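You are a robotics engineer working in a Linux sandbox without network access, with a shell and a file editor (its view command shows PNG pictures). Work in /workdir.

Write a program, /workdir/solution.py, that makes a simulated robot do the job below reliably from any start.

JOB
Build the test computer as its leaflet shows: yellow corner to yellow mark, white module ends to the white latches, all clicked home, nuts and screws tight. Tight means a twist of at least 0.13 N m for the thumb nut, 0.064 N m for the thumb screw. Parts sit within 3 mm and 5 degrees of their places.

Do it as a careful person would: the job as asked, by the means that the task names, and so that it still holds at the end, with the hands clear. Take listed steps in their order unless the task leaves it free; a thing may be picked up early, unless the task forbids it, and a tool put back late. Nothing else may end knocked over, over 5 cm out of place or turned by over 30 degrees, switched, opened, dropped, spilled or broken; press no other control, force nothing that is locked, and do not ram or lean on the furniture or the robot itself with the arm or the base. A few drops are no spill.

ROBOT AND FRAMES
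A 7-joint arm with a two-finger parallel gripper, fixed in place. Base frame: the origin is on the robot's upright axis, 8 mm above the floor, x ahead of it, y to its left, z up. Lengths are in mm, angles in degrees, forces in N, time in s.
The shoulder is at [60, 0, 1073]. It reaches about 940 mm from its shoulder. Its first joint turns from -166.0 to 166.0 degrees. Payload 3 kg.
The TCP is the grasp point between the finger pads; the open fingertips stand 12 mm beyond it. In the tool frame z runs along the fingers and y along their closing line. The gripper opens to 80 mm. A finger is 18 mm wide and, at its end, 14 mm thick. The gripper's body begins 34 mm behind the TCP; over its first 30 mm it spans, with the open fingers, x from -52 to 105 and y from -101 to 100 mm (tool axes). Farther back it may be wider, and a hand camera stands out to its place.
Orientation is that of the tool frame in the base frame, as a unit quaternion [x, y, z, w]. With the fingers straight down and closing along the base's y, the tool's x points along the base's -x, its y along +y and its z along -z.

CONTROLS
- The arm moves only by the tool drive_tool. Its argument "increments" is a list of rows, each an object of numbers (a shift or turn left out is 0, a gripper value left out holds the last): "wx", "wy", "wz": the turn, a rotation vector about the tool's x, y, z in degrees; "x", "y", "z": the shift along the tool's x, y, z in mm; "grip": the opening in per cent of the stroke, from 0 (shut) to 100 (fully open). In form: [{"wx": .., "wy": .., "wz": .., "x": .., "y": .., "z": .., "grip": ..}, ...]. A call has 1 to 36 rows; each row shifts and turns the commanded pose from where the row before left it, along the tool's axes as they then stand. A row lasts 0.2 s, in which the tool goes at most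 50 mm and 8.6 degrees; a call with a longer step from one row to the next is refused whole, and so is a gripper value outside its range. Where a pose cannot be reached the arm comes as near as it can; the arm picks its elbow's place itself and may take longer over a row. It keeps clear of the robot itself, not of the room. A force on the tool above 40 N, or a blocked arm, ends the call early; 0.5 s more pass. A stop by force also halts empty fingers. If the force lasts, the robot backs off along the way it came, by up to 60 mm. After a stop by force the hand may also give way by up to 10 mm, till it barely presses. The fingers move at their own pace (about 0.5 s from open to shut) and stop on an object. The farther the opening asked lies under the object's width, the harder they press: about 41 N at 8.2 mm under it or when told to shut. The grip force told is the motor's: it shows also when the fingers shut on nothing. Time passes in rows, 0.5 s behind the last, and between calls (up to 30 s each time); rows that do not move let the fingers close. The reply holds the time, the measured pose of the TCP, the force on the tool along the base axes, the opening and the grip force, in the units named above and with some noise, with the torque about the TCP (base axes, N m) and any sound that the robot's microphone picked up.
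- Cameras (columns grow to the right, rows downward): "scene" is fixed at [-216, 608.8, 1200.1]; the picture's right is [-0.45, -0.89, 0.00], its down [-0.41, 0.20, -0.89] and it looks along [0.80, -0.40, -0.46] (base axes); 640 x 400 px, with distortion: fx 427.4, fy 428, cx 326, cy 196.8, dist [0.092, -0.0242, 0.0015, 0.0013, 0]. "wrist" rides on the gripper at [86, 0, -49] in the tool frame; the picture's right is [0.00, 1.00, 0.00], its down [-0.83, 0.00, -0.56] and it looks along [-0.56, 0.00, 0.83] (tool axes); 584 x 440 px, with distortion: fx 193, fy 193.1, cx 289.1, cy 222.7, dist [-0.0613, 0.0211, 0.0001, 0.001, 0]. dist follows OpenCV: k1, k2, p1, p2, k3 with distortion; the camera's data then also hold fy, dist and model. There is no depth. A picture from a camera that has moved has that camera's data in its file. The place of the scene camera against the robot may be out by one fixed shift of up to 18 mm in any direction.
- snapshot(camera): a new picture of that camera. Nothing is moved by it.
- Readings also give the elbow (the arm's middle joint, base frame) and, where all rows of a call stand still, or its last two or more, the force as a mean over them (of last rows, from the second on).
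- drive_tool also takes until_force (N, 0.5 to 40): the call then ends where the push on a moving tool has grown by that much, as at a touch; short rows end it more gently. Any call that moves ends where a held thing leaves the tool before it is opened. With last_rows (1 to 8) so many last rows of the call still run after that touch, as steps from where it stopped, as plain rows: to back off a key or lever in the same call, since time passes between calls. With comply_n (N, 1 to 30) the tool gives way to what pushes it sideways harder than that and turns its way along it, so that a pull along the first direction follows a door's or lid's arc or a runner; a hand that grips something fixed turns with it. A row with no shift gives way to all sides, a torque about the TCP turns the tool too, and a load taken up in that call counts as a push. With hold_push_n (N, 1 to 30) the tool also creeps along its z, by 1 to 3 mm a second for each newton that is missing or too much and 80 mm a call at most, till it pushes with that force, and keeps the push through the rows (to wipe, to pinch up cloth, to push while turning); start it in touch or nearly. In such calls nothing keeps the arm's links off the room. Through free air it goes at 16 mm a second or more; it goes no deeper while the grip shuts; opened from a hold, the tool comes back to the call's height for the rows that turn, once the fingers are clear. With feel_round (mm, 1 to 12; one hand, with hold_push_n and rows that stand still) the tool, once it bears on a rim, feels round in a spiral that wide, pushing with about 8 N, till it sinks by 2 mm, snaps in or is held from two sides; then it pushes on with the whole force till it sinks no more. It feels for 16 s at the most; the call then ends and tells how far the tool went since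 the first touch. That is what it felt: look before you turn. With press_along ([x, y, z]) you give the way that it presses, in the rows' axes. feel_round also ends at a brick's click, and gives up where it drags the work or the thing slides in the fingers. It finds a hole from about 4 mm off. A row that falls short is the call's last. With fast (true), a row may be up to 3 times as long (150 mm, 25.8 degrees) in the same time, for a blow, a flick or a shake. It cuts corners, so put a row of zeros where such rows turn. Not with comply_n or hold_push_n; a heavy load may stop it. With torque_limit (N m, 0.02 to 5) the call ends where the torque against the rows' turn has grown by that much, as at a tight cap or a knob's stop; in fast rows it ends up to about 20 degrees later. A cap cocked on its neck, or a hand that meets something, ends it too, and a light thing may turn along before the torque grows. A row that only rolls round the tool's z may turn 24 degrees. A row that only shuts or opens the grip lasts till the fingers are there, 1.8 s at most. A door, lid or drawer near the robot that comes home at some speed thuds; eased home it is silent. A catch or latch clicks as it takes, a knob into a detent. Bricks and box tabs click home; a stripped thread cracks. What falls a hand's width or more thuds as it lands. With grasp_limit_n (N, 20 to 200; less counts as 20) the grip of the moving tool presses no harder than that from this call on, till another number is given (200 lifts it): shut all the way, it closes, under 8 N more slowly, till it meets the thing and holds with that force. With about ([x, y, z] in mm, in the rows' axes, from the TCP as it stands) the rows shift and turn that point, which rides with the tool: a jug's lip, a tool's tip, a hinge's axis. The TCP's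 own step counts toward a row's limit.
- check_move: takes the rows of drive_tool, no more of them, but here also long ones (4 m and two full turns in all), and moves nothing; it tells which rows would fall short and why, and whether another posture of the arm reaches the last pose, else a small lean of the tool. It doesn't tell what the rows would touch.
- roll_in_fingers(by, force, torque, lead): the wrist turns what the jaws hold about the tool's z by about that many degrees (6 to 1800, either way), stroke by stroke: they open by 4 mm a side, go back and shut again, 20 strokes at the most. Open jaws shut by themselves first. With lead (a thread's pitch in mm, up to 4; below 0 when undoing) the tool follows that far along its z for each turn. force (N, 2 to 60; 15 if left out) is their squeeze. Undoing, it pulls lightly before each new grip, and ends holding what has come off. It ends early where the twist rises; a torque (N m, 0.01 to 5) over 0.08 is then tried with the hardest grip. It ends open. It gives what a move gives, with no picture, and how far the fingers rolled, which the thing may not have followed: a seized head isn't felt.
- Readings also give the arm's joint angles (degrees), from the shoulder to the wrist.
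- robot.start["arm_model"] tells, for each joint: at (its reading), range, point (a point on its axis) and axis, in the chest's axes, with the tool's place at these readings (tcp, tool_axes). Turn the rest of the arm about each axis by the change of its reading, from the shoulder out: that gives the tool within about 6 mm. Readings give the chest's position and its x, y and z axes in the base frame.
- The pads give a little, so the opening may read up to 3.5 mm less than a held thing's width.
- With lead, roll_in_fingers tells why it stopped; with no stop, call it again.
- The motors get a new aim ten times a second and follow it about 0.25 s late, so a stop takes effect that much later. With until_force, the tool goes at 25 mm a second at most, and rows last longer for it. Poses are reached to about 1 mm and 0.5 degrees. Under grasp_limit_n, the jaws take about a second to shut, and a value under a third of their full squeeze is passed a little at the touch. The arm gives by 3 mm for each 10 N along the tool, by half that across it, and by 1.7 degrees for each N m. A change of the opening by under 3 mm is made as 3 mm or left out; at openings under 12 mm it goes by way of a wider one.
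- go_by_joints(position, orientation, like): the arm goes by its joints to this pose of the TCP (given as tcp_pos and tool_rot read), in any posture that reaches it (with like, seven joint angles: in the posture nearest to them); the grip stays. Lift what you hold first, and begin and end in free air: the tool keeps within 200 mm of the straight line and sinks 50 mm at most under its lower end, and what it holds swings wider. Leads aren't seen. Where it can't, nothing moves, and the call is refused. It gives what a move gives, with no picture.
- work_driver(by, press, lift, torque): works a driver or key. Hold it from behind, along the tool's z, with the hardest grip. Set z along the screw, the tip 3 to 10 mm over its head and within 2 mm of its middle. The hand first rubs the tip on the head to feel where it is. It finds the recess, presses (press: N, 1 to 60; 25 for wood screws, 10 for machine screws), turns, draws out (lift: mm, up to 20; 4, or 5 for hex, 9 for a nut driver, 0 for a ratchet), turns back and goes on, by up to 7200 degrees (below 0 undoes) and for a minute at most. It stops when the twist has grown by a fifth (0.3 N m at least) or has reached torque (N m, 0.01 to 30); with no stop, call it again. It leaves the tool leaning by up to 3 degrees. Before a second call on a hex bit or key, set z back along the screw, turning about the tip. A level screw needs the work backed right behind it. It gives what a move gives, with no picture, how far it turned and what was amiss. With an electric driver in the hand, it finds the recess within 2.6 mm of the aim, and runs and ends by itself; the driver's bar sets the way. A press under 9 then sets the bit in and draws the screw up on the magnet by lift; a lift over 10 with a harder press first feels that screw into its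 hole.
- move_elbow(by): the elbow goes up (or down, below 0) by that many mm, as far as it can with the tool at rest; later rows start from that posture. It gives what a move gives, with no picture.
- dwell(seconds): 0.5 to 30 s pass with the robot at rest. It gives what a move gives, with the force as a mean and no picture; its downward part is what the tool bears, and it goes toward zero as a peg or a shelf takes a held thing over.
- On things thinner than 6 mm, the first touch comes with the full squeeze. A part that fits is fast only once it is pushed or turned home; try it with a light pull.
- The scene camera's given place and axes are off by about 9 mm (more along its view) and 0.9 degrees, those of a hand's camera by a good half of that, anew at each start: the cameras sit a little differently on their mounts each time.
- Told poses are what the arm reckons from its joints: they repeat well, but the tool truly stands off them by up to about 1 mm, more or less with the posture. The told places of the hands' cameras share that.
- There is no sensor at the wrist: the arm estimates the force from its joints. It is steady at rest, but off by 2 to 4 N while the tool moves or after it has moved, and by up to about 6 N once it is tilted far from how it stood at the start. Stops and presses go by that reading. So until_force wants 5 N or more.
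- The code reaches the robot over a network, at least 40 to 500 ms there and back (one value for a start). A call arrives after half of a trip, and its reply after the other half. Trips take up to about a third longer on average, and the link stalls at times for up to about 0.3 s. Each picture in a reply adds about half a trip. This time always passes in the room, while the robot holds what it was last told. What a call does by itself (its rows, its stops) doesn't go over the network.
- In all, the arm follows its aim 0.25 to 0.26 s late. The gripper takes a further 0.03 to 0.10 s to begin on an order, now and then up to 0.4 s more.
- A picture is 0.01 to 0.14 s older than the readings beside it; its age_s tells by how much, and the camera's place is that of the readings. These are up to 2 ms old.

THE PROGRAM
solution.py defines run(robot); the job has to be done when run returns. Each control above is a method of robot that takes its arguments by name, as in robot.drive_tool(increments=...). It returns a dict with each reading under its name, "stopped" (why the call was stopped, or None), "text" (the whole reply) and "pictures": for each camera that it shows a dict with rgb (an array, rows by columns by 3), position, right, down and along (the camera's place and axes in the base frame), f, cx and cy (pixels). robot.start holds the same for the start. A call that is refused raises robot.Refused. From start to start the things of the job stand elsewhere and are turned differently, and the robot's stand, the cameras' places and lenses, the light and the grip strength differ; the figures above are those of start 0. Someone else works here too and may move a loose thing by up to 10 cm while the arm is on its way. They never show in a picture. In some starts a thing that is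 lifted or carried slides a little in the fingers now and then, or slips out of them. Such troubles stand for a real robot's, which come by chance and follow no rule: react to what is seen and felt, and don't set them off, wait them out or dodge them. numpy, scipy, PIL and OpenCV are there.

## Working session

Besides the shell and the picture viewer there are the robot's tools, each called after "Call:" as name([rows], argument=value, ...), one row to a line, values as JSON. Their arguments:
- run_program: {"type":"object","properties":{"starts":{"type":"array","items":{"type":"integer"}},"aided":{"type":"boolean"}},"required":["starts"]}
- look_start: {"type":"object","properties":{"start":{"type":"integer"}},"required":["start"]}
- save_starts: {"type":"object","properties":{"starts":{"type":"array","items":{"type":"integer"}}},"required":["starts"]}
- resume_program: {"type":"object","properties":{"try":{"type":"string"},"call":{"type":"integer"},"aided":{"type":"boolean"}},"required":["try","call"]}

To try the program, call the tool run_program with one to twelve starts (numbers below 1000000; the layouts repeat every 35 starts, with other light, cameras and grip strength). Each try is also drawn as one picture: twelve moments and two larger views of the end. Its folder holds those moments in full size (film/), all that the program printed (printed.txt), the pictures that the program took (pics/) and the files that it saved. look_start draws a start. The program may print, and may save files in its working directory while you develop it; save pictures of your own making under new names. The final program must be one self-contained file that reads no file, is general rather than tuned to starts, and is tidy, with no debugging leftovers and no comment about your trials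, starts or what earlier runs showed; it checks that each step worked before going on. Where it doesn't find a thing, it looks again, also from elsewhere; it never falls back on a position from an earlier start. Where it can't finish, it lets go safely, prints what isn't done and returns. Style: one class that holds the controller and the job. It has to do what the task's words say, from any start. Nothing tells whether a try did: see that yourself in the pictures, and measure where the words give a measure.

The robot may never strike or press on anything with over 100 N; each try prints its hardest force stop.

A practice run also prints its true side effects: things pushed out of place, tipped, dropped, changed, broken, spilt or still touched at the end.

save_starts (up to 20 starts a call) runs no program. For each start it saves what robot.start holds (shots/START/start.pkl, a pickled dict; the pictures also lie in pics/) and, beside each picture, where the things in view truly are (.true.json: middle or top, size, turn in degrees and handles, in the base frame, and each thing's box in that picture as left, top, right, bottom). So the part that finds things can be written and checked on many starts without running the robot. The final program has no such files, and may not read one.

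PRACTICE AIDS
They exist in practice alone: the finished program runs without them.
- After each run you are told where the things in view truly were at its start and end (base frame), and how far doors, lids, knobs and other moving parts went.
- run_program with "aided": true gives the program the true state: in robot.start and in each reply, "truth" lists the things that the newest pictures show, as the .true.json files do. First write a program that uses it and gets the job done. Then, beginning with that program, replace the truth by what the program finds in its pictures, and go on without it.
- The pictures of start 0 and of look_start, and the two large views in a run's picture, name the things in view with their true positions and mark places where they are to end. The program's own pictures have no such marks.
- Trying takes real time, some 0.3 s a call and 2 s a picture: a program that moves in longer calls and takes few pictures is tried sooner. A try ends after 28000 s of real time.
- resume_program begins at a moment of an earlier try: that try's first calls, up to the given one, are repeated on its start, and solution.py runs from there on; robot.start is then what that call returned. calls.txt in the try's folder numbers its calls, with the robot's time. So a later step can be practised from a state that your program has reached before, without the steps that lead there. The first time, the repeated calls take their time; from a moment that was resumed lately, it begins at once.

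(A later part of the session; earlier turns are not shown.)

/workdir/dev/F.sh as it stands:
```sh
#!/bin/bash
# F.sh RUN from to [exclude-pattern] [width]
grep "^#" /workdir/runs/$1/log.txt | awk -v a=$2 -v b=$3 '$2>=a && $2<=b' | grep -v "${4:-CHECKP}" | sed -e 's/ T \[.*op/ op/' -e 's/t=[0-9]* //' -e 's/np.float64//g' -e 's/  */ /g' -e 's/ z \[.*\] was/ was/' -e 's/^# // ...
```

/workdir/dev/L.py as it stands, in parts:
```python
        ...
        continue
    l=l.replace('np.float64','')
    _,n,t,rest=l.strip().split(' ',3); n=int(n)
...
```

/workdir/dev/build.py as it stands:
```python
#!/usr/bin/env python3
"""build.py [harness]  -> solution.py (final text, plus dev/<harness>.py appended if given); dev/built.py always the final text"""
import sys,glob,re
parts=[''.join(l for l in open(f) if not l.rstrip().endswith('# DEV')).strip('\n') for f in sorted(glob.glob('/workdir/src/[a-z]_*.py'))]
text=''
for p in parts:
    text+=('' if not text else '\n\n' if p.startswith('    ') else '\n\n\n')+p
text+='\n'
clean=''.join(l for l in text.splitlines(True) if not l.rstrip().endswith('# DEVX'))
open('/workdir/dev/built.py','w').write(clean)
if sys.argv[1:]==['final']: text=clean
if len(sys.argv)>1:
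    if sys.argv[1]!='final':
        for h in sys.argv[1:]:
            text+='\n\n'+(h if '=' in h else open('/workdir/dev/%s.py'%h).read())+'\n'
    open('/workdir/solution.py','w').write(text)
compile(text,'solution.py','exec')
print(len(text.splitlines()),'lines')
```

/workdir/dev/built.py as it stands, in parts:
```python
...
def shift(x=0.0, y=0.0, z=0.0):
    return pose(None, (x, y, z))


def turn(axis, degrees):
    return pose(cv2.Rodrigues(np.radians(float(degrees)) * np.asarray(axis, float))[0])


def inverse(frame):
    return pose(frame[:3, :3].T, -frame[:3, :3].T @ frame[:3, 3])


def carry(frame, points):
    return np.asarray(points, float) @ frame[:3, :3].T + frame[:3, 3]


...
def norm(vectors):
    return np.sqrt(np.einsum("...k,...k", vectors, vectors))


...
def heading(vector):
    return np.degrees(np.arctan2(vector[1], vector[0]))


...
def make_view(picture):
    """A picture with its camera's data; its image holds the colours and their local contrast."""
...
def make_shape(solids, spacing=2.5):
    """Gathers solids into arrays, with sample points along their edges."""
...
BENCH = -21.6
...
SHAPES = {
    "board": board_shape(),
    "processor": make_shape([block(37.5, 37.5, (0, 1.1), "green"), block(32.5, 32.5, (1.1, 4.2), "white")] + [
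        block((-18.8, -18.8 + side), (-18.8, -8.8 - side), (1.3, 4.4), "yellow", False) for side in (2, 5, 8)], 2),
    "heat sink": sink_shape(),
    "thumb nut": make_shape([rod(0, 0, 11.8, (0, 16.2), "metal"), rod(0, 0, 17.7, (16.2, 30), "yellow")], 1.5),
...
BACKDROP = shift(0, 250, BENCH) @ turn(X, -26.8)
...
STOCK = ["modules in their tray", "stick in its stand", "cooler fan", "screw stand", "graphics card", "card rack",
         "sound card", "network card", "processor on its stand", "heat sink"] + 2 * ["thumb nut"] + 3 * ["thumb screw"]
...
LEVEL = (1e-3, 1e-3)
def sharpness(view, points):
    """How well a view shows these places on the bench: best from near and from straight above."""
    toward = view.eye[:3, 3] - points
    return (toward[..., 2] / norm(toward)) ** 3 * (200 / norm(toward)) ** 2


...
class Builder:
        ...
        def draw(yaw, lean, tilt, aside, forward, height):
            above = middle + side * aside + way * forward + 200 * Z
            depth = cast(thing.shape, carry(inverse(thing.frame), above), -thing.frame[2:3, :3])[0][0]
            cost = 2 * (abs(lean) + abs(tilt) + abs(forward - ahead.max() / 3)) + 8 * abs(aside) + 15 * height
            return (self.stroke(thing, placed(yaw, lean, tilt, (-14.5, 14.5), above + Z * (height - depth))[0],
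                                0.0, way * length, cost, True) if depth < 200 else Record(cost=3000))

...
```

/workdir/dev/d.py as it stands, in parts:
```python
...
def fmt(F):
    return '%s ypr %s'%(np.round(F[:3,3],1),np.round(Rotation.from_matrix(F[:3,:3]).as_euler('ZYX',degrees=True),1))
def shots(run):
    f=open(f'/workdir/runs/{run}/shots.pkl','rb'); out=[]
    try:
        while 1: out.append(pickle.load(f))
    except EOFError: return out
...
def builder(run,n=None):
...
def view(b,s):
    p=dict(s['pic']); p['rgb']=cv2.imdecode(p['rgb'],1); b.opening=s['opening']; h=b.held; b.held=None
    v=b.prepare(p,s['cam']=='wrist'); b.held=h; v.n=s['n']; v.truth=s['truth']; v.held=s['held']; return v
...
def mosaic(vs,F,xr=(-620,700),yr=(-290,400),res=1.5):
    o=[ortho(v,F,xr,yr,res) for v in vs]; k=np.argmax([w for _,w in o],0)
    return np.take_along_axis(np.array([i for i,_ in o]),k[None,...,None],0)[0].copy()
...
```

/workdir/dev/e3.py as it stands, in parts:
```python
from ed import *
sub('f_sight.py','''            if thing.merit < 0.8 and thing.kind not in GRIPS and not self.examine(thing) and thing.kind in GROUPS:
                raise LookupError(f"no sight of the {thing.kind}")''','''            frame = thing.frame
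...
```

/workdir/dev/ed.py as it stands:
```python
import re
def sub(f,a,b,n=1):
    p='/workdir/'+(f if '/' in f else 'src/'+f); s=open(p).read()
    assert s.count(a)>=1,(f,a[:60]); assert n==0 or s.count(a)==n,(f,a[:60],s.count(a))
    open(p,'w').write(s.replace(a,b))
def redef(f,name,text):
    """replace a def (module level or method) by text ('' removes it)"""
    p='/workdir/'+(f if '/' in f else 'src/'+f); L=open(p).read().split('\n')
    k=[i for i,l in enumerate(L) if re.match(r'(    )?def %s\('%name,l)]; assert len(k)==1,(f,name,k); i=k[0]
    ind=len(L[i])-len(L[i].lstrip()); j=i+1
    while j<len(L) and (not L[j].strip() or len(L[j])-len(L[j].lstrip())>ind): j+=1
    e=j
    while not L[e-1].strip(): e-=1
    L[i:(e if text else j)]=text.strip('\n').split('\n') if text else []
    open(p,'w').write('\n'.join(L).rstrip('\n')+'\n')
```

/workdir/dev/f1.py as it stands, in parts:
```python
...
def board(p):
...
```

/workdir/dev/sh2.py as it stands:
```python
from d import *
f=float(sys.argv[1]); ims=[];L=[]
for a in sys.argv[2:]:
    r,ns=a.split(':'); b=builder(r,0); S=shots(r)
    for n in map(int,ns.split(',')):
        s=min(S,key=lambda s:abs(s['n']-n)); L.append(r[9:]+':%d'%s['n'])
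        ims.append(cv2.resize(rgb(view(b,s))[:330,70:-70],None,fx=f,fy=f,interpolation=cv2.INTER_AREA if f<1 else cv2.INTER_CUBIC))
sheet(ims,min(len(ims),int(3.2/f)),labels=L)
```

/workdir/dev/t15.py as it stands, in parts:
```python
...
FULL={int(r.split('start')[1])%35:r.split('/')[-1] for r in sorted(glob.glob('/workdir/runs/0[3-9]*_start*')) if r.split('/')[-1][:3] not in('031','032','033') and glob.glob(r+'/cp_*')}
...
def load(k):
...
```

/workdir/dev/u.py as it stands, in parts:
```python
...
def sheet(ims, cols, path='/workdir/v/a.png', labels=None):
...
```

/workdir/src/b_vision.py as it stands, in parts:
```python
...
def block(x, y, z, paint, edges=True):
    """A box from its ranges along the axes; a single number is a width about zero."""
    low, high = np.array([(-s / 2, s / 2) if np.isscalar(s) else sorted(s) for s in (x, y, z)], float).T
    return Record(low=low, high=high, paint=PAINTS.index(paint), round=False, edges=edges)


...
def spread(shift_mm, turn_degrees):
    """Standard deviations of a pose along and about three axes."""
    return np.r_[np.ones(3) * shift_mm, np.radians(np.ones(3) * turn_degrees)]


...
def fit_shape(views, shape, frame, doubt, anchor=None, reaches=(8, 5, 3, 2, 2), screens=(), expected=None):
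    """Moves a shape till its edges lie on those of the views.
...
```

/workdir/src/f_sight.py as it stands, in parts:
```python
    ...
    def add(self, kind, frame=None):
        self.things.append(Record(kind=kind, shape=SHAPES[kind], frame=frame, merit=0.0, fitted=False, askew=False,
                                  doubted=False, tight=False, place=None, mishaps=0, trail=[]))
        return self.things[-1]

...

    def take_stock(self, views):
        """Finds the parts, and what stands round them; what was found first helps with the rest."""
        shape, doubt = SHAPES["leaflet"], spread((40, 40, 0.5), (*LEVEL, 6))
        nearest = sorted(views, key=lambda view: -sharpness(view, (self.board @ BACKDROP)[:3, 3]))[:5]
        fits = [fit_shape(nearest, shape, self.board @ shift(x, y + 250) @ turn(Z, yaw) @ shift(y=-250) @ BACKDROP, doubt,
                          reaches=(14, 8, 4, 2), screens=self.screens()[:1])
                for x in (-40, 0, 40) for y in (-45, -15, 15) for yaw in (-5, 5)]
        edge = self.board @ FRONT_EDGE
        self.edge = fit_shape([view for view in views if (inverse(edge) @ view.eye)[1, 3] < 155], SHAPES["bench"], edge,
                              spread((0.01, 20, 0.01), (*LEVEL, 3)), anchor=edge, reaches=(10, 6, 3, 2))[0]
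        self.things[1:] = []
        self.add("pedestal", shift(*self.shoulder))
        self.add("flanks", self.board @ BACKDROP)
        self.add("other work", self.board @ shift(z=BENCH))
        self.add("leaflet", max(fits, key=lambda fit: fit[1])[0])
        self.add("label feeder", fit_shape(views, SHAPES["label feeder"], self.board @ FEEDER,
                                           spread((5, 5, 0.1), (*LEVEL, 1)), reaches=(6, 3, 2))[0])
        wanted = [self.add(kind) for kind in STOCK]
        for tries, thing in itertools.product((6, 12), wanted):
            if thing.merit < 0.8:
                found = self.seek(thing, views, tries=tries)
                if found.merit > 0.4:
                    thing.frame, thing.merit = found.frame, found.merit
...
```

```bash
cd /workdir/dev; cat cv.py | head -20; python3 sh2.py 0.9 039_start109:752,781,784,790,796,879; python3 - <<'E'
from d import *
b=builder('039_start109',769)
for s in shots('039_start109'):
    if s['n'] in (758,781,796,811,879,894,1051): print(s['n'],[(np.round(carry(inverse(b.board),t['centre'])).tolist(),t['tilt']) for t in s['truth'] if 'memory' in t['name']])
E
```

```text
"""cv.py kind RUN:n ... : the three close views ending at call n, around the logged pose"""
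from d import *
import re
def logged(r,n):
    for l in open(f'/workdir/runs/{r}/log.txt'):
        if l.startswith(f'# {n} ') and ' close ' in l:
            v=[float(x) for x in re.findall(r'-?\d+\.?\d*',l[l.index('['):])]; return pose(Rotation.from_euler('ZYX',v[3:],degrees=True).as_matrix(),v[:3])
def closeups(r,n):
    b=builder(r,n); S=[s for s in shots(r) if n-8<s['n']<=n]; return b,[view(b,s) for s in S],b.board@logged(r,n)
if __name__=='__main__':
    kind=sys.argv[1]; ims=[];L=[]
    for a in sys.argv[2:]:
        r,n=a.split(':'); b,vs,F=closeups(r,int(n)); c=carry(F,SHAPES[kind].middle)
        T=min((t for t in truths(vs) if t['name'].endswith(kind)),key=lambda t:norm(c-t['centre'])); print(a,np.round(carry(inverse(b.board),T['centre'])),T['yaw'],T['tilt'],T['foot_top_z'],np.round(c-T['centre']))
        for v in vs: ims.append(draw(v,SHAPES[kind],F,170,pad=12)); L.append(r[9:]+':%d'%v.n)
    sheet(ims,min(9,len(ims)),labels=L)
758 [([216.0, 80.0, 3.0], 0), ([242.0, 83.0, 3.0], 0), ([268.0, 86.0, 3.0], 0), ([294.0, 89.0, 3.0], 0)]
781 [([216.0, 80.0, 3.0], 0), ([244.0, 84.0, 3.0], 7), ([268.0, 86.0, 3.0], 0), ([230.0, 96.0, 8.0], 30)]
796 [([216.0, 80.0, 3.0], 0), ([244.0, 84.0, 3.0], 7), ([268.0, 86.0, 3.0], 0), ([230.0, 96.0, 8.0], 31)]
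811 [([216.0, 80.0, 3.0], 0), ([244.0, 84.0, 3.0], 7), ([268.0, 86.0, 3.0], 0), ([229.0, 96.0, 7.0], 33)]
879 [([-6.0, -6.0, 22.0], 0), ([244.0, 83.0, 4.0], 9), ([267.0, 85.0, 3.0], 0), ([228.0, 95.0, 7.0], 36), ([254.0, 84.0, -15.0], 0)]
894 [([-6.0, -6.0, 22.0], 0), ([244.0, 83.0, 4.0], 9), ([267.0, 85.0, 3.0], 0), ([228.0, 95.0, 7.0], 36), ([254.0, 84.0, -15.0], 0)]
1051 [([-6.0, -6.0, 22.0], 0), ([243.0, 83.0, 3.0], 7), ([267.0, 86.0, 3.0], 0), ([225.0, 95.0, 5.0], 41), ([254.0, 84.0, -15.0], 0)]
```

View /workdir/v/a.png

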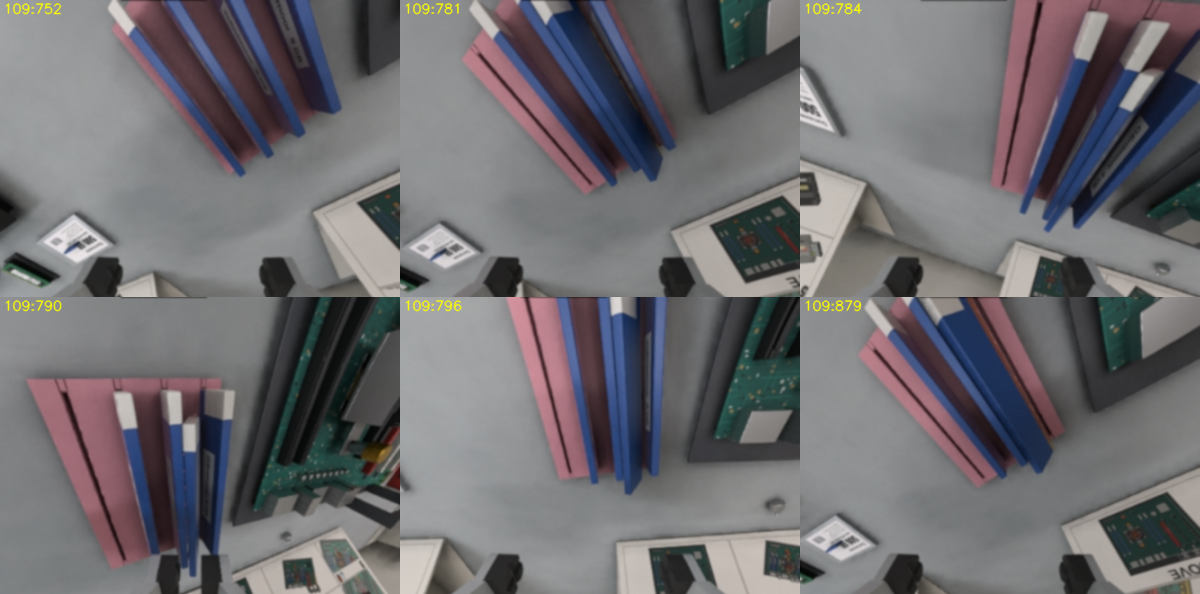

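```bash
cd /workdir/dev; python3 L.py 039_start69 1000 1600 | sed -E 's/\[[a-z_, ]*\]//g' | grep -v SHORT | cut -c1-220 | tail -22; echo; python3 L.py 039_start64 1100 5000 | sed -E 's/[0-9]+:SHORT[^:]*(:[^:]{20,})?//g; s/[0-9]+:WAY [0-9]+//g' | cut -c1-260 | head -20
```

```text
1004:screw0.51@79,245,-15 1013:screw0.37@-112,260,-15 1022:screw0.47@156,237,-7 1031:screw0.58@110,242,-14 1040:screw1.85@-278,-141,-15 MOVE146(-6,0,19;180,-90,0)->-243,-146 h0.9 c12.6/13.8 cp1061
1071:screw1.1@-40,197,3 1080:screw0.04@-65,271,4 1089:screw0.59@79,252,-15 1098:screw1.16@-135,268,-15 1107:screw0.57@-111,266,-15 1116:screw0.49@30,252,-15 1125:screw0.6@176,236,-18 1179:screw0.05@-82,137,28 1188:screw0
1278:screw1.61@-26,184,-16 1278:SHOVE screw True 131 [33. 33.] 0 [-31.7 191.9 4.1] ypr [-96.2 1.9 166.5] cp1285
1294:screw1.11@-80,185,-15 1303:screw1.64@-80,186,-16 1303:SHOVE screw True 243 [-46. 0.] 0 [-94.6 200.4 11.2] ypr [ 66.2 -7.3 157.5] cp1310
1319:screw0.84@-99,187,3 1328:screw1.3@-94,174,-15 1328:SHOVE screw True 288 [-46. 0.] 0 [-106.5 195.4 7.6] ypr [ 118.6 4. -170.4] cp1337
1347:screw1.72@-134,164,-15 1347:SHOVE screw True 206 [-44. 12.] 0 [-135.6 180.2 9.7] ypr [ -98.4 4.7 -149.5] cp1355
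1364:screw1.59@-134,164,-15 1373:screw1.38@-135,164,-15 1373:SHOVE screw True 428 [-44. 12.] 0 [-137.3 179.6 10.4] ypr [ -97.4 4. -149.8] cp1380
1389:screw1.72@-134,164,-15 1398:screw1.61@-135,164,-15 1398:SHOVE screw True 636 [-44. 12.] 0 [-134.6 176.6 13.9] ypr [ -92.1 2. -144.3] cp1405
1414:screw1.64@-134,164,-15 1423:screw1.42@-135,164,-16 1423:SHOVE screw True 266 [46. 0.] 0 [-124.3 176.6 15.2] ypr [-95.8 -13.1 167.7] cp1430
1439:screw1.54@-122,154,-14 1448:screw1.68@-117,172,4 1457:screw0.0@None 1475:screw0.52@-71,136,33 1529:screw0.19@-162,84,-4 1538:screw1.02@-169,279,4 1538:GIVE UP Traceback (most recent call last): 1540:END [, , , , , ,

1178:SLID-1.7,0.8,0.1 1180:! row 2: the held thing left the tool[insert, settle, glide, drive] cp1181
1190:screw0.98@-230,30,19 1199:screw0.65@-173,-26,0 1208:screw0.87@-75,-95,13 1227:screw0.63@-117,150,-9 1236:screw0.47@-5,238,2 1291:screw0.48@14,-191,-15 1300:screw0.67@109,250,-15 MOVE803(-11,8,11;-127,-11,-78)->304,-71 h0.57 1304:! row 10: the force on the
1315:screw1.02@-259,-20,-16 MOVE185(-8,-2,12;104,0,90)->-212,180 h1.63 c24.2/25.0 1326:SLID-1.2,1.2,-4.6 cp1335
1344:screw1.01@-211,179,-15 FIT73(-9,0,22;180,41,180)->-138,135 h1.24 c12.5/13.5 1356:! row 3: the force on the tool changed by as much as was asked[insert, settle, glide, drive] cp1364
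1373:screw1.3@-433,-123,3 1382:screw1.2@-450,-127,-15 FIT104(-9,0,22;180,41,180)->-138,135 h1.84 c12.5/13.5 1394:! row 3: the force on the tool changed by as much as was asked[insert, settle, glide, drive] cp1403
1412:screw0.97@-451,-123,-24 1421:screw0.54@-451,-125,-23 1439:screw0.4@-452,-125,-22 1493:screw0.85@-6,-104,39 1502:screw1.39@-13,-102,-4 1511:screw1.16@-13,-103,-4 MOVE702(-11,-6,12;126,0,86)->312,-88 h1.54 1515:! row 10: the force on the tool changed by as 
1526:screw1.29@-2,-156,-14 MOVE244(-8,-2,12;104,0,90)->-212,180 
1559:screw1.06@-211,180,-15 FIT74(-9,0,22;180,41,180)->-138,135 h1.09 c12.5/13.5 1572:! row 3: the force on the tool changed by as much as was asked[insert, settle, glide, drive] cp1581
1590:screw2.28@-470,-137,3 1599:screw1.51@-470,-137,3 MOVE288(-9,0,9;0,35,0)->-364,-149 h2.64 c12.1/13.8 cp1618
:screw1.02@-358,-147,-16 FIT78(-9,0,21;180,46,180)->-138,135 :ERR-2.8,1.2,-0.1 1644:ERR-0.9,1.1,2.3 1645:! row 3: the force on the tool changed by as much as was asked[insert, settle, glide, drive] cp1653
1662:screw1.22@-420,-139,-14 1671:screw0.95@-419,-139,-14 FIT106(-9,0,22;180,41,180)->-138,135 :! row 3: the force on the tool changed by as much as was asked[insert, settle, glide, drive] cp1696
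1705:screw1.36@-446,-120,-15 1714:screw1.17@-476,-158,-15 1723:screw1.21@-445,-120,-14 1741:screw1.13@-475,-157,-15 1750:screw1.29@-445,-120,-15 1759:screw1.28@-475,-157,-14 1814:screw1.08@-475,-157,-17 1823:screw1.22@-445,-119,-15 1832:screw1.15@-475,-157,-15
:SHORT 9 row 2, 3 (row 2: joint 1, 7 at its end (1 is at the shoulder); short by 31.0 mm and 0.0 degrees; anoth :SHORT 11 row 2, 3 (row 2: joint 1, 7 at its end (1 is at the shoulder); short by 34.0 mm and 0.0 degrees; anot  :WAY 5 :WAY 6 :WAY 7 :WAY 8 :WAY 9 
:SHORT 9 row 2, 3 (row 2: joint 1, 7 at its end (1 is at the shoulder); short by 31.0 mm and 0.0 degrees; anoth :SHORT 11 row 2, 3 (row 2: joint 1, 7 at its end (1 is at the shoulder); short by 34.0 mm and 0.0 degrees; anot  :WAY 5 :WAY 6 :WAY 7 :WAY 8 :WAY 9 
:SHORT 9 row 2, 3 (row 2: joint 1, 7 at its end (1 is at the shoulder); short by 31.0 mm and 0.0 degrees; anoth :SHORT 11 row 2, 3 (row 2: joint 1, 7 at its end (1 is at the shoulder); short by 34.0 mm and 0.0 degrees; anot  :WAY 5 :WAY 6 :WAY 7 :WAY 8 :WAY 9 
:SHORT 9 row 2, 3 (row 2: joint 1, 7 at its end (1 is at the shoulder); short by 31.0 mm and 0.0 degrees; anoth :SHORT 11 row 2, 3 (row 2: joint 1, 7 at its end (1 is at the shoulder); short by 34.0 mm and 0.0 degrees; anot  :WAY 5 :WAY 6 :WAY 7 :WAY 8 :WAY 9 
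:SHORT 9 row 2, 3 (row 2: joint 1, 7 at its end (1 is at the shoulder); short by 31.0 mm and 0.0 degrees; anoth :SHORT 11 row 2, 3 (row 2: joint 1, 7 at its end (1 is at the shoulder); short by 34.0 mm and 0.0 degrees; anot  :WAY 5 :WAY 6 :WAY 7 :WAY 8 :WAY 9 
:SHORT 9 row 2, 3 (row 2: joint 1, 7 at its end (1 is at the shoulder); short by 31.0 mm and 0.0 degrees; anoth :SHORT 11 row 2, 3 (row 2: joint 1, 7 at its end (1 is at the shoulder); short by 34.0 mm and 0.0 degrees; anot  :WAY 5 :WAY 6 :WAY 7 :WAY 8 :WAY 9 
:SHORT 9 row 2, 3 (row 2: joint 1, 7 at its end (1 is at the shoulder); short by 31.0 mm and 0.0 degrees; anoth :SHORT 11 row 2, 3 (row 2: joint 1, 7 at its end (1 is at the shoulder); short by 34.0 mm and 0.0 degrees; anot  :WAY 5 :WAY 6 :WAY 7 :WAY 8 :WAY 9 
:SHORT 9 row 2, 3 (row 2: joint 1, 7 at its end (1 is at the shoulder); short by 31.0 mm and 0.0 degrees; anoth :SHORT 11 row 2, 3 (row 2: joint 1, 7 at its end (1 is at the shoulder); short by 34.0 mm and 0.0 degrees; anot  :WAY 5 :WAY 6 :WAY 7 :WAY 8 :WAY 9 
```

```bash
cd /workdir/dev; ./F.sh 039_start64 1350 1357 xxx 330; python3 - <<'E'
from d import *
print([s['n'] for s in shots('039_start64') if 1150<s['n']<1200 or 1345<s['n']<1400])
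E
python3 sh2.py 1.2 039_start64:1178,1355,1393
```

```text
1352 in hand thumb screw 12.5 False [(0.28, '-0.0 -0.0 0.0d'), (0.28, '-0.1 0.2 -0.0d')] ERR [-1.1 -0.4 -0.6] yaw -130.0 tilt 90 was ERR [-1. -0.3 -0.6] y
1355 in hand thumb screw 12.5 False [(0.29, '-0.2 -0.0 -0.1d'), (0.29, '-0.2 -0.1 -0.0d')] ERR [ 0.2 0.4 -0.1] yaw -7.0 tilt 0 was ERR [ 0.3 0.1 -0.2] y
1355 base 0.35 [ 0.76 -0.68 0.09]
1356 MISHAP stopped in row 3: the force on the tool changed by as much as was asked; the commanded pose now lies on the row's line, as far along as the tool got ['carry_out', 'insert', 'settle', 'glide', 'drive']
[1178, 1184, 1187, 1190, 1193, 1196, 1199, 1347, 1352, 1355, 1367, 1370, 1373, 1376, 1379, 1382, 1385, 1390, 1393]
```

View /workdir/v/a.png

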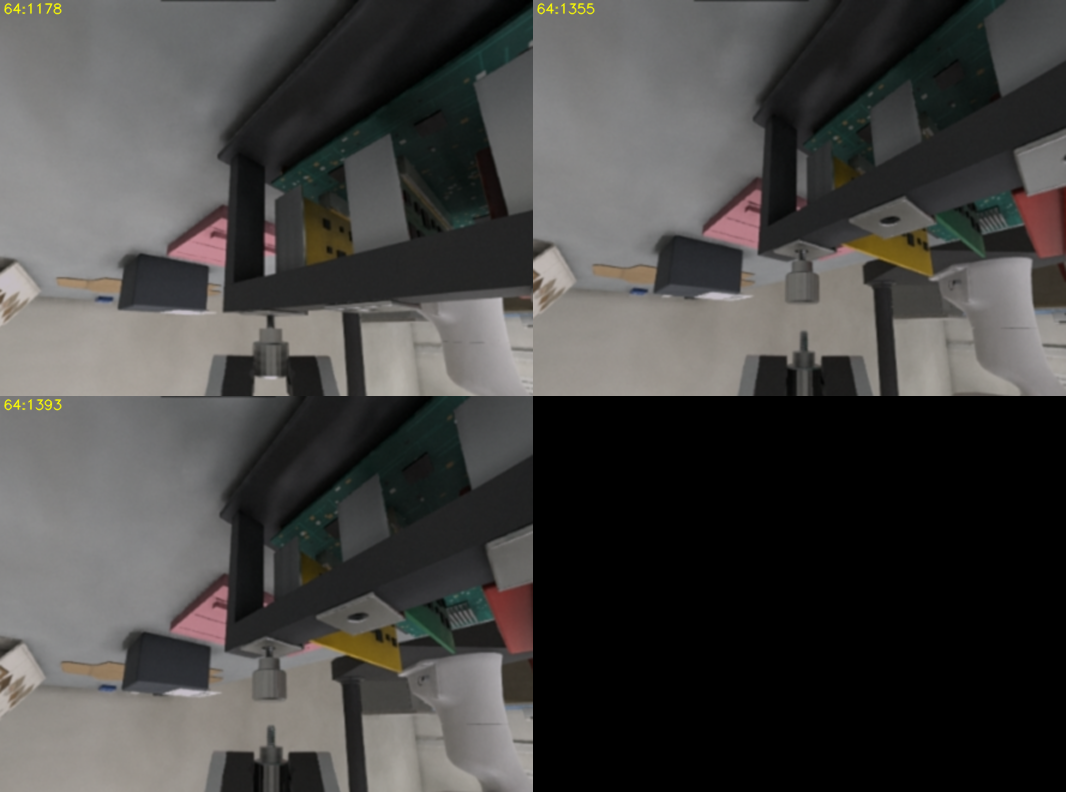

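```bash
cd /workdir/dev; grep -n "MISHAP\|GO HOME" ../runs/039_start64/log.txt | sed -n 8,14p | cut -c1-200; grep -h "INSPECT thumb" ../runs/039_start6*/log.txt | awk '{printf "%s %s; ", $6, $7}'; echo; python3 - <<'E'
import re,ast
for l in open('/workdir/runs/039_start64/log.txt'):
    m=re.match(r'(\d+) \[',l)
    if m and 1830<int(m.group(1))<2050 and 'joint angles' in l:
        print(m.group(1),l.split()[2][:10],re.search(r"'tcp_pos': (\[.*?\])",l).group(1),re.search(r"'joint angles': (\[.*?\])",l).group(1),end='\n')
    elif m and 1830<int(m.group(1))<2050 and 'REFUSED' in l: print(l[:150].strip())
E
```

```text
2024:# 1572 t=2714 MISHAP stopped in row 3: the force on the tool changed by as much as was asked; the commanded pose now lies on the row's line, as far along as the tool got ['carry_out', 'insert', '
2119:# 1645 t=2843 MISHAP stopped in row 3: the force on the tool changed by as much as was asked; the commanded pose now lies on the row's line, as far along as the tool got ['carry_out', 'insert', '
2173:# 1687 t=2914 MISHAP stopped in row 3: the force on the tool changed by as much as was asked; the commanded pose now lies on the row's line, as far along as the tool got ['carry_out', 'insert', '
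2588:# 1941 t=3154 GO HOME
2810:# 2016 t=3154 MISHAP a pose is out of reach ['next_move', 'examine', 'close_views', 'look', 'travel']
3025:# 2089 t=3186 GO HOME
3247:# 2164 t=3186 MISHAP a pose is out of reach ['next_move', 'examine', 'close_views', 'look', 'travel']
nut 1.07; nut 1.36; screw 0.79; screw 0.79; screw 0.85; nut 1.07; nut 1.71; screw 0.72; screw 0.76; screw 0.62; nut 0.84; nut 0.93; nut 1.37; nut 1.72; screw 0.89; screw 0.93; screw 1.07; nut 1.02; nut 1.65; screw 1.01; screw 0.91; screw 0.94; nut 0.91; nut 1.71; nut 1.79; nut 1.91; screw 0.98; 
1831 drive_tool [25.4, 486.7, 862.0] [121.2, 12.6, -18.8, 148.7, 41.7, -0.3, 1.5]
1834 drive_tool [43.0, 488.7, 857.3] [133.9, 16.3, -39.7, 138.9, 21.1, 30.2, 9.9]
1837 drive_tool [33.0, 476.4, 861.5] [106.8, 10.7, -5.3, 150.1, 45.6, -1.0, -70.8]
1840 drive_tool [-31.2, 469.1, 861.5] [135.6, 12.5, -24.8, 149.5, 48.5, -0.2, -3.2]
1843 drive_tool [101.3, 496.7, 858.1] [128.5, 18.0, -41.0, 137.1, 23.1, 31.0, 8.5]
1846 drive_tool [89.9, 485.7, 861.8] [105.6, 11.9, -10.9, 148.1, 47.5, 0.5, -72.4]
1849 drive_tool [25.6, 486.1, 861.9] [130.8, 13.9, -27.0, 147.4, 51.0, 1.3, -5.5]
1852 drive_tool [61.6, 429.6, 800.6] [125.7, 18.3, -30.0, 148.4, 31.6, 17.8, -52.6]
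1854 drive_tool [61.4, 430.5, 762.9] [118.5, 24.9, -21.1, 145.6, 38.9, 14.1, -58.6]
1855 drive_tool [61.4, 430.5, 763.0] [118.5, 24.9, -21.1, 145.6, 38.9, 14.1, -58.6]
1856 drive_tool [61.2, 429.5, 787.7] [122.6, 20.5, -26.4, 147.5, 33.1, 16.6, -54.0]
1857 drive_tool [61.8, 429.8, 822.7] [130.3, 14.2, -36.0, 149.5, 24.2, 20.7, -47.4]
1860 drive_tool [105.7, 413.4, 803.1] [127.3, 17.9, -36.5, 150.4, 35.7, 18.4, 97.8]
1862 drive_tool [83.9, 385.3, 770.9] [121.7, 20.8, -25.0, 152.8, 47.0, 11.9, 91.6]
1863 drive_tool [84.4, 385.3, 766.1] [120.3, 21.7, -23.5, 152.3, 48.5, 11.5, 90.3]
1864 drive_tool [84.6, 385.4, 763.7] [119.6, 22.2, -22.7, 152.0, 49.3, 11.2, 89.6]
1865 drive_tool [84.4, 385.6, 762.9] [119.4, 22.3, -22.4, 152.0, 49.5, 11.1, 89.4]
1866 drive_tool [84.4, 385.6, 762.9] [119.5, 22.3, -22.5, 152.0, 49.4, 11.1, 89.5]
1867 drive_tool [84.4, 385.6, 762.9] [119.5, 22.3, -22.5, 152.0, 49.4, 11.1, 89.5]
1868 drive_tool [84.6, 385.7, 801.1] [129.7, 14.6, -35.5, 155.7, 35.0, 14.9, 101.0]
1869 drive_tool [84.7, 385.8, 801.0] [129.7, 14.6, -35.5, 155.7, 35.0, 14.9, 100.9]
2017 drive_tool [84.7, 385.8, 801.0] [129.7, 14.6, -35.5, 155.7, 35.0, 14.9, 100.9]
```

```bash
cd /workdir/dev; cat t31.py | head; python3 - <<'E'
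from d import *
r='039_start69'; b=builder(r,0); S=[s for s in shots(r) if s['n']<65 and s['cam']=='wrist']; vs=[view(b,s) for s in S]
print(carry(inverse(b.board),b.shoulder))
for p in ([521,719,753],[570,568,753],[175,457,753]): print(carry(inverse(b.board),p),norm((p-b.shoulder)[:2]))
for t in b.things:
    if t.kind in('thumb screw','leaflet','card rack'): print(t.kind,t.frame is not None and fmt(inverse(b.board)@t.frame),round(t.merit,2))
cv2.imwrite('/workdir/v/a.png',mosaic(vs,b.board@shift(z=BENCH),(-400,260),(60,400),0.55)[...,::-1])
E
```

```text
from d import *
run=sys.argv[1]; n=int(sys.argv[2]); b=builder(run,n)
S=[s for s in shots(run) if s['n']<80 and s['cam']=='wrist'][3:]
vs=[view(b,s) for s in S]
m=mosaic(vs,b.board@shift(z=BENCH),(-600,560),(-240,330),1.1)
print(carry(inverse(b.board),b.shoulder))
for t in b.things:
    if t.frame is not None and not t.fitted: print(t.kind,fmt(inverse(b.board)@t.frame))
cv2.imwrite('/workdir/v/a.png',m[:,:,::-1])
[ -61.05 -569.78  304.46]
[-169.76  277.31  -15.57] 854.0432131924005
[-35.22 193.04 -15.63] 763.2968033471645
[-266.68 -145.73  -15.47] 471.2228878142487
leaflet [-35.9 260.1 -21.3] ypr [ -5.8  -0.  -26.8] 0.0
card rack [-312.7   61.1  -21.4] ypr [-17.6   0.   -0. ] 1.78
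thumb screw [-278.1 -140.7  -15. ] ypr [-169.1   90.  -146.9] 2.45
thumb screw [-39.3 195.3   2.8] ypr [  69.    0. -180.] 1.19
thumb screw [ 10.6 254.8 -14.4] ypr [-170.2   90.     7.6] 0.68
```

View /workdir/v/a.png

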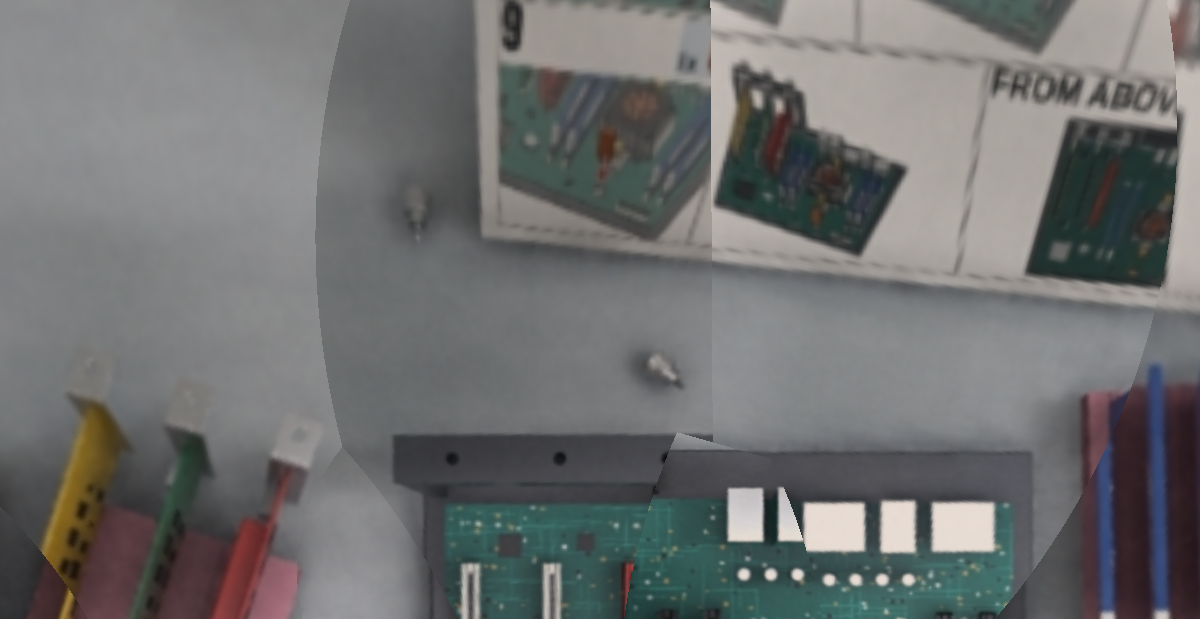

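```bash
cd /workdir/dev; sed -n 87,108p ../src/c_models.py | cut -c1-200; cat > t64.py <<'E'
from t15 import *
ims=[];L=[]
for k in sorted(FULL):
    r=FULL[k]; b=builder(r,0); n=int(r.split('start')[1])
    f=open(f'/workdir/runs/{r}/shots.pkl','rb'); S=[pickle.load(f) for _ in range(6)]
    lf=[t for t in b.things if t.kind=='leaflet'][0]; F=inverse(b.board)@lf.frame
    print(k,np.round(F[:2,3]).astype(int),round(heading(F[:,0])),end=' | ')
E
python3 t64.py; ls ../runs/039_start69/ | head -20 | tr '\n' ' '; ls ../runs/039_start69/pics | head -4
```

```text
    "card rack": make_shape([block(135.2, 96.2, (0, 12.8), "pink"), block((33, 40.6), 80, (12.8, 19), "pink")] + [
        block(about(x, 2.7), 85.6, (12.8, 12.85), "any") for x, _, _ in RACK_SLOTS.values()], 4),
    "screw stand": make_shape([block(107.5, 29.8, (0, 10.8), "pink")] + [
        rod(x, 0, 3.8, (10.8, 10.85), "any") for x in (-38, 0, 38)]),
    "label feeder": make_shape([block(119, (-49.5, 59), (0, 73.2), "black"), block(90, (-83.3, -8), (74.8, 75.4), "white")], 6),
    "leaflet": make_shape([block(420, (0, 1.4), (0, 297), "white"), block(410, (1.4, 90), (5, 290), "any", False)], 10),
    "bench": make_shape([block((x, x + 200), (0, 700), (-0.5, 0), "any") for x in range(-600, 600, 200)], 8),
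    "backdrop": make_shape([block(1800, (0, 100), (0, 300), "any", False)], 25),
    "flanks": make_shape([block((side * 490, side * 1100), (0, 100), (0, 300), "any", False) for side in (-1, 1)], 25),
    "other work": make_shape([block(x, y, (0, top), "any", False) for x, y, top in (
        ((492, 540), (92, 175), 20), ((525, 540), (-170, -95), 32), ((540, 1100), (-195, 400), 45),
        ((-570, -1100), (-195, 400), 55))], 25),
    "pedestal": make_shape([block((-330, 110), 510, (-600, -320), "any", False),
                            rod(0, 0, 250, (-330, 80), "any", False), rod(-260, 190, 110, (-330, 600), "any", False)], 25),
    "joint": make_shape([rod(0, 0, 150, 130, "any", False)], 60),
}
BACKDROP = shift(0, 250, BENCH) @ turn(X, -26.8)
FRONT_EDGE = shift(0, -195, BENCH)
FEEDER = shift(-470, 76, BENCH)
CRUISE = 115.0


0 [ 43 249] -2 | 1 [ 26 262] 0 | 2 [ -1 259] 0 | 3 [ 29 279] 0 | 4 [ 24 264] 3 | 5 [ 27 235] -3 | 6 [  1 229] -4 | 7 [-75 251] -1 | 8 [ 64 230] 8 | 9 [ 15 253] -1 | 10 [ 39 242] -7 | 11 [ 57 251] -7 | 12 [ 66 216] -1 | 13 [ 30 265] 3 | 14 [-24 267] -2 | 15 [ 25 249] -4 | 16 [-24 261] -3 | 17 [-50 238] 3 | 18 [-51 249] -4 | 19 [-43 203] 2 | 20 [ 82 246] 6 | 21 [  1 196] 0 | 22 [ 67 258] -4 | 23 [ 94 243] 2 | 24 [ 38 232] 4 | 25 [ -6 238] -6 | 26 [ 47 200] 0 | 27 [ 51 271] -1 | 28 [ 54 204] 0 | 29 [-17 258] 0 | 30 [ 26 272] 1 | 31 [-52 233] 1 | 32 [ 70 264] 0 | 33 [-12 198] 1 | 34 [-36 260] -6 | calls.txt cp_1061.pkl cp_1237.pkl cp_1250.pkl cp_126.pkl cp_1269.pkl cp_1285.pkl cp_1310.pkl cp_1337.pkl cp_1355.pkl cp_1380.pkl cp_1405.pkl cp_1430.pkl cp_148.pkl cp_172.pkl cp_201.pkl cp_223.pkl cp_237.pkl cp_324.pkl cp_353.pkl 000_scene.json
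000_scene.png
000_wrist.json
000_wrist.png
```

View /workdir/shots/34/pics/000_scene.png

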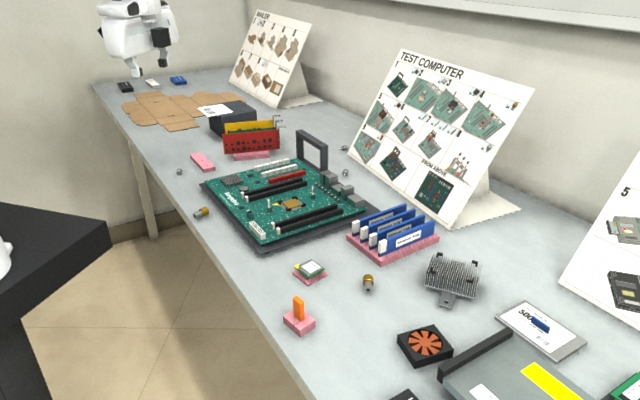

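```bash
cd /workdir/dev; cat ../runs/039_start69/pics/000_scene.json | tr -d '\n ' | cut -c1-400; echo; sed -n '/^def make_view/,/^$/p' ../src/b_vision.py; cat > e4.py <<'E'
from ed import *
sub('f_sight.py','''    def take_stock(self, views):
        """Finds the parts, and what stands round them; what was found first helps with the rest."""
        shape, doubt = SHAPES["leaflet"], spread((40, 40, 0.5), (*LEVEL, 6))
        nearest = sorted(views, key=lambda view: -sharpness(view, (self.board @ BACKDROP)[:3, 3]))[:5]
        fits = [fit_shape(nearest, shape, self.board @ shift(x, y + 250) @ turn(Z, yaw) @ shift(y=-250) @ BACKDROP, doubt,
                          reaches=(14, 8, 4, 2), screens=self.screens()[:1])
                for x in (-40, 0, 40) for y in (-45, -15, 15) for yaw in (-5, 5)]
        edge''','''    def find_leaflet(self, views):
        """The pose of the leaflet that leans behind the board."""
        views = sorted(views, key=lambda view: -sharpness(view, (self.board @ BACKDROP)[:3, 3]))[:5]
        views += [self.scene] * (3 if self.scene else 0)

        def best(guesses):
            return max((fit_shape(views, SHAPES["leaflet"], guess, spread((40, 40, 0.5), (*LEVEL, 6)), reaches=(14, 8, 4, 2),
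                                  screens=self.screens()[:1]) for guess in guesses), key=lambda fit: fit[1])[0]

        frame = best(self.board @ shift(x, y + 250) @ turn(Z, yaw) @ shift(y=-250) @ BACKDROP
                     for x in (-50, 10, 70) for y in (-45, -15, 15) for yaw in (-5, 5))
        return best(frame @ shift(x) for x in range(-180, 181, 20))

    def take_stock(self, views):
        """Finds the parts, and what stands round them; what was found first helps with the rest."""
        edge''')
sub('f_sight.py','self.add("leaflet", max(fits, key=lambda fit: fit[1])[0])','self.add("leaflet", self.find_leaflet(views))')
E
python3 e4.py; python3 build.py
```

```text
{"position":[881.4,-403.2,1270.8],"right":[0.9254,0.3791,0.0],"down":[0.1866,-0.4555,-0.8704],"along":[-0.33,0.8055,-0.4923],"f":446.8,"cx":326.0,"cy":196.8,"fy":447.5,"dist":[0.092,-0.0242,0.0015,0.0013,0],"model":"radial","age_s":0.12}

2352 lines
```

```bash
cd /workdir/dev; cat > t64.py <<'E'
from t15 import *
import json,re
def first(r,last):
    f=open(f'/workdir/runs/{r}/shots.pkl','rb'); out=[]
    while 1:
        s=pickle.load(f)
        if s['n']>last: return out
        out.append(s)
def with_scene(b,r):
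    p=json.load(open(f'/workdir/runs/{r}/pics/000_scene.json')); p['rgb']=cv2.imread(f'/workdir/runs/{r}/pics/000_scene.png')[...,::-1].copy()
    v=make_view(p)
    if b.scene: v.eye,v.gains=b.scene.eye,b.scene.gains; b.scene=v
def survey_of(r):
    n=int(re.search(r'# (\d+) t=\d+ STOCK',open(f'/workdir/runs/{r}/log.txt').read()).group(1))
    b=builder(r,0); b.held=None; vs=[view(b,s) for s in first(r,min(n,66)) if s['cam']=='wrist']; with_scene(b,r); return b,vs
def job(k):
    r=FULL[k]; b,vs=survey_of(r); old=[t for t in b.things if t.kind=='leaflet'][0].frame
    t0=time.time(); F=b.find_leaflet(vs)
    return draw(b.scene,make_shape(SHAPES['leaflet'].solids[:1],10),F,150) if b.scene else np.zeros((150,150,3),np.uint8),'%d %s'%(k,np.round((inverse(old)@F)[:2,3]).astype(int)),F
if __name__=='__main__':
    R=Pool(2).map(job,sorted(FULL)); sheet([r[0] for r in R],9,labels=[r[1] for r in R]); pickle.dump({k:r[2] for k,r in zip(sorted(FULL),R)},open('leaflets.pkl','wb'))
E
export OMP_NUM_THREADS=1 OPENBLAS_NUM_THREADS=1; time python3 t64.py
```

```text
real	0m47.583s
user	1m15.758s
sys	0m0.771s
```

View /workdir/v/a.png

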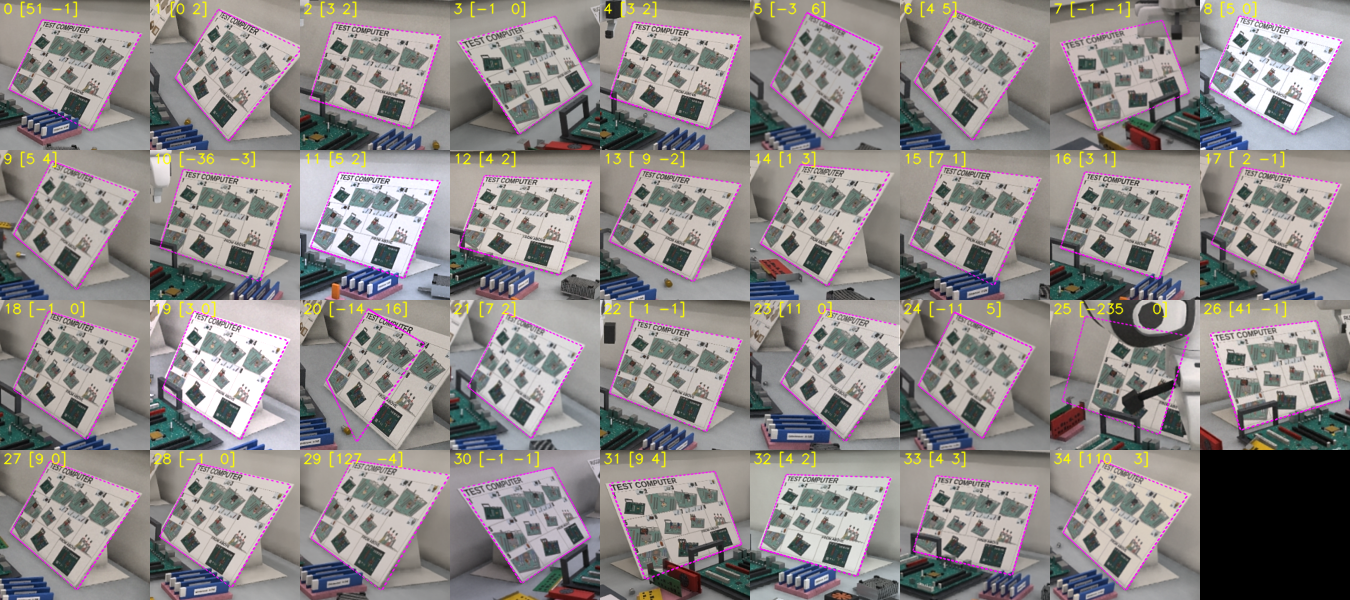

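```bash
cd /workdir/dev; cat > t65.py <<'E'
from t64 import *
LF=pickle.load(open('leaflets.pkl','rb'))
def job(k):
    b,vs=survey_of(FULL[k]); F=LF[k]; old=[t for t in b.things if t.kind=='leaflet'][0].frame
    vs=sorted(vs, key=lambda view: -sharpness(view, (b.board @ BACKDROP)[:3, 3]))[:5]; out=[]
    if k in (20,25):
        return k,[[round(fit_shape([v],SHAPES['leaflet'],f,spread(3,.5),reaches=(3,2))[1],2) for v in vs+[b.scene]] for f in (old,F)],fmt(inverse(b.board)@F)
    for w,h in ((420,297),(414,297),(408,297),(414,290),(414,283),(414,304)):
        S=make_shape([block(w,(0,1.4),(0,h),'white')],10)
        f,s=fit_shape(vs+[b.scene]*3,S,F,spread((10,10,.5),(1.5,.01,2)),reaches=(5,3,2),screens=b.screens()[:1]); out.append('%.2f'%s)
    return k,out,fmt(inverse(b.board)@f)
for r in Pool(2).map(job,[2,8,12,17,22,28,31,34,20,25]): print(*r)
E
python3 t65.py 2>&1 | sed 's/np.float64//g'; sed -n '/^def fit_shape/,/^$/p;/^def solve_edges/,/^$/p' ../src/b_vision.py; grep -A22 '^def fit_shape' ../src/b_vision.py | tail -20
```

```text
2 ['0.52', '0.52', '0.48', '0.52', '0.49', '0.45'] [  6.6 258.6 -17.8] ypr [ -0.3  -0.2 -27. ]
8 ['0.42', '0.38', '0.31', '0.38', '0.37', '0.35'] [ 72.6 229.9 -20.6] ypr [  8.3  -0.5 -27.8]
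12 ['0.44', '0.42', '0.38', '0.45', '0.41', '0.37'] [ 73.5 215.5 -19.2] ypr [ -0.9  -0.8 -27.8]
17 ['0.45', '0.46', '0.48', '0.40', '0.40', '0.36'] [-45.6 237.9 -19.1] ypr [  2.6  -0.3 -27.1]
22 ['0.48', '0.53', '0.48', '0.48', '0.46', '0.43'] [ 73.7 256.6 -18. ] ypr [ -4.2  -0.  -26.8]
28 ['0.35', '0.34', '0.33', '0.34', '0.31', '0.28'] [ 52.9 204.2 -22.9] ypr [  0.4   0.9 -26.2]
31 ['0.41', '0.46', '0.48', '0.42', '0.42', '0.37'] [-44.9 235.  -19.6] ypr [  1.8  -0.5 -27.6]
34 ['0.41', '0.38', '0.37', '0.38', '0.38', '0.37'] [ 77.3 250.3 -22.9] ypr [ -6.6   0.1 -26.8]
20 [[(0.37), 0.0, (0.37), (0.77), (0.3), (0.22)], [(0.03), 0.0, (0.04), (0.1), (0.13), (0.33)]] [ 70.4 226.3 -22.1] ypr [ -8.8   0.  -26.8]
25 [[(0.34), (0.43), 0.0, (0.55), (0.57), (0.19)], [(0.45), (0.37), 0.0, (0.67), (0.64), (0.24)]] [-239.5  263.3  -20.3] ypr [ -6.5  -0.  -26.8]
def solve_edges(found, rows, reach, doubt, gone):
    """The step that brings matched edges together, heedless of outliers, and the share that then fit."""
    edges = Record(**{name: np.concatenate([getattr(each, name) for each in found])
                      for name in ("offset", "quality", "crease")})
    step = np.zeros(len(doubt))
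    if len(rows) < 8:
        return step, 0.0
    for width in (3, 1.5, 1, 1):
        weights = edge_weights(edges, edges.offset - rows @ step, reach * width)
        step = np.linalg.solve((rows.T * weights) @ rows + np.diag(doubt ** -2.0),
                               (rows.T * weights) @ edges.offset - gone / doubt ** 2)
    close = edges.quality * np.exp(-0.5 * ((edges.offset - rows @ step) / 0.7) ** 2)
    return step, np.average(close, weights=np.where(edges.crease, 0.2, 1.0))

def fit_shape(views, shape, frame, doubt, anchor=None, reaches=(8, 5, 3, 2, 2), screens=(), expected=None):
    """Moves a shape till its edges lie on those of the views.

    doubt tells how far it may move from the expected pose, along and about the anchor's axes.
    Returns the pose and a score from 0 to 1.
    """
    expected = frame if expected is None else expected
    anchor = pose(None, carry(expected, shape.middle)) if anchor is None else anchor
    local = inverse(expected) @ anchor
    score = 0.0
    for reach in reaches:
        found = [match_edges(view, visible_edges(view, shape, frame, screens), reach) for view in views]
        rows = np.vstack([edge_rows(view, frame, each) for view, each in zip(views, found)]) @ adjoint(local)
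        step, score = solve_edges(found, rows, reach, doubt, step_of(inverse(anchor) @ frame @ local))
        frame = frame @ local @ nudge(step) @ inverse(local)
    return frame, score


def skin(shape, spacing):
    """Points on the outer faces of a shape, with their normals, paints and areas."""
    rows = []
    for solid in shape.solids:
        size, middle = solid.high - solid.low, (solid.high + solid.low) / 2
```

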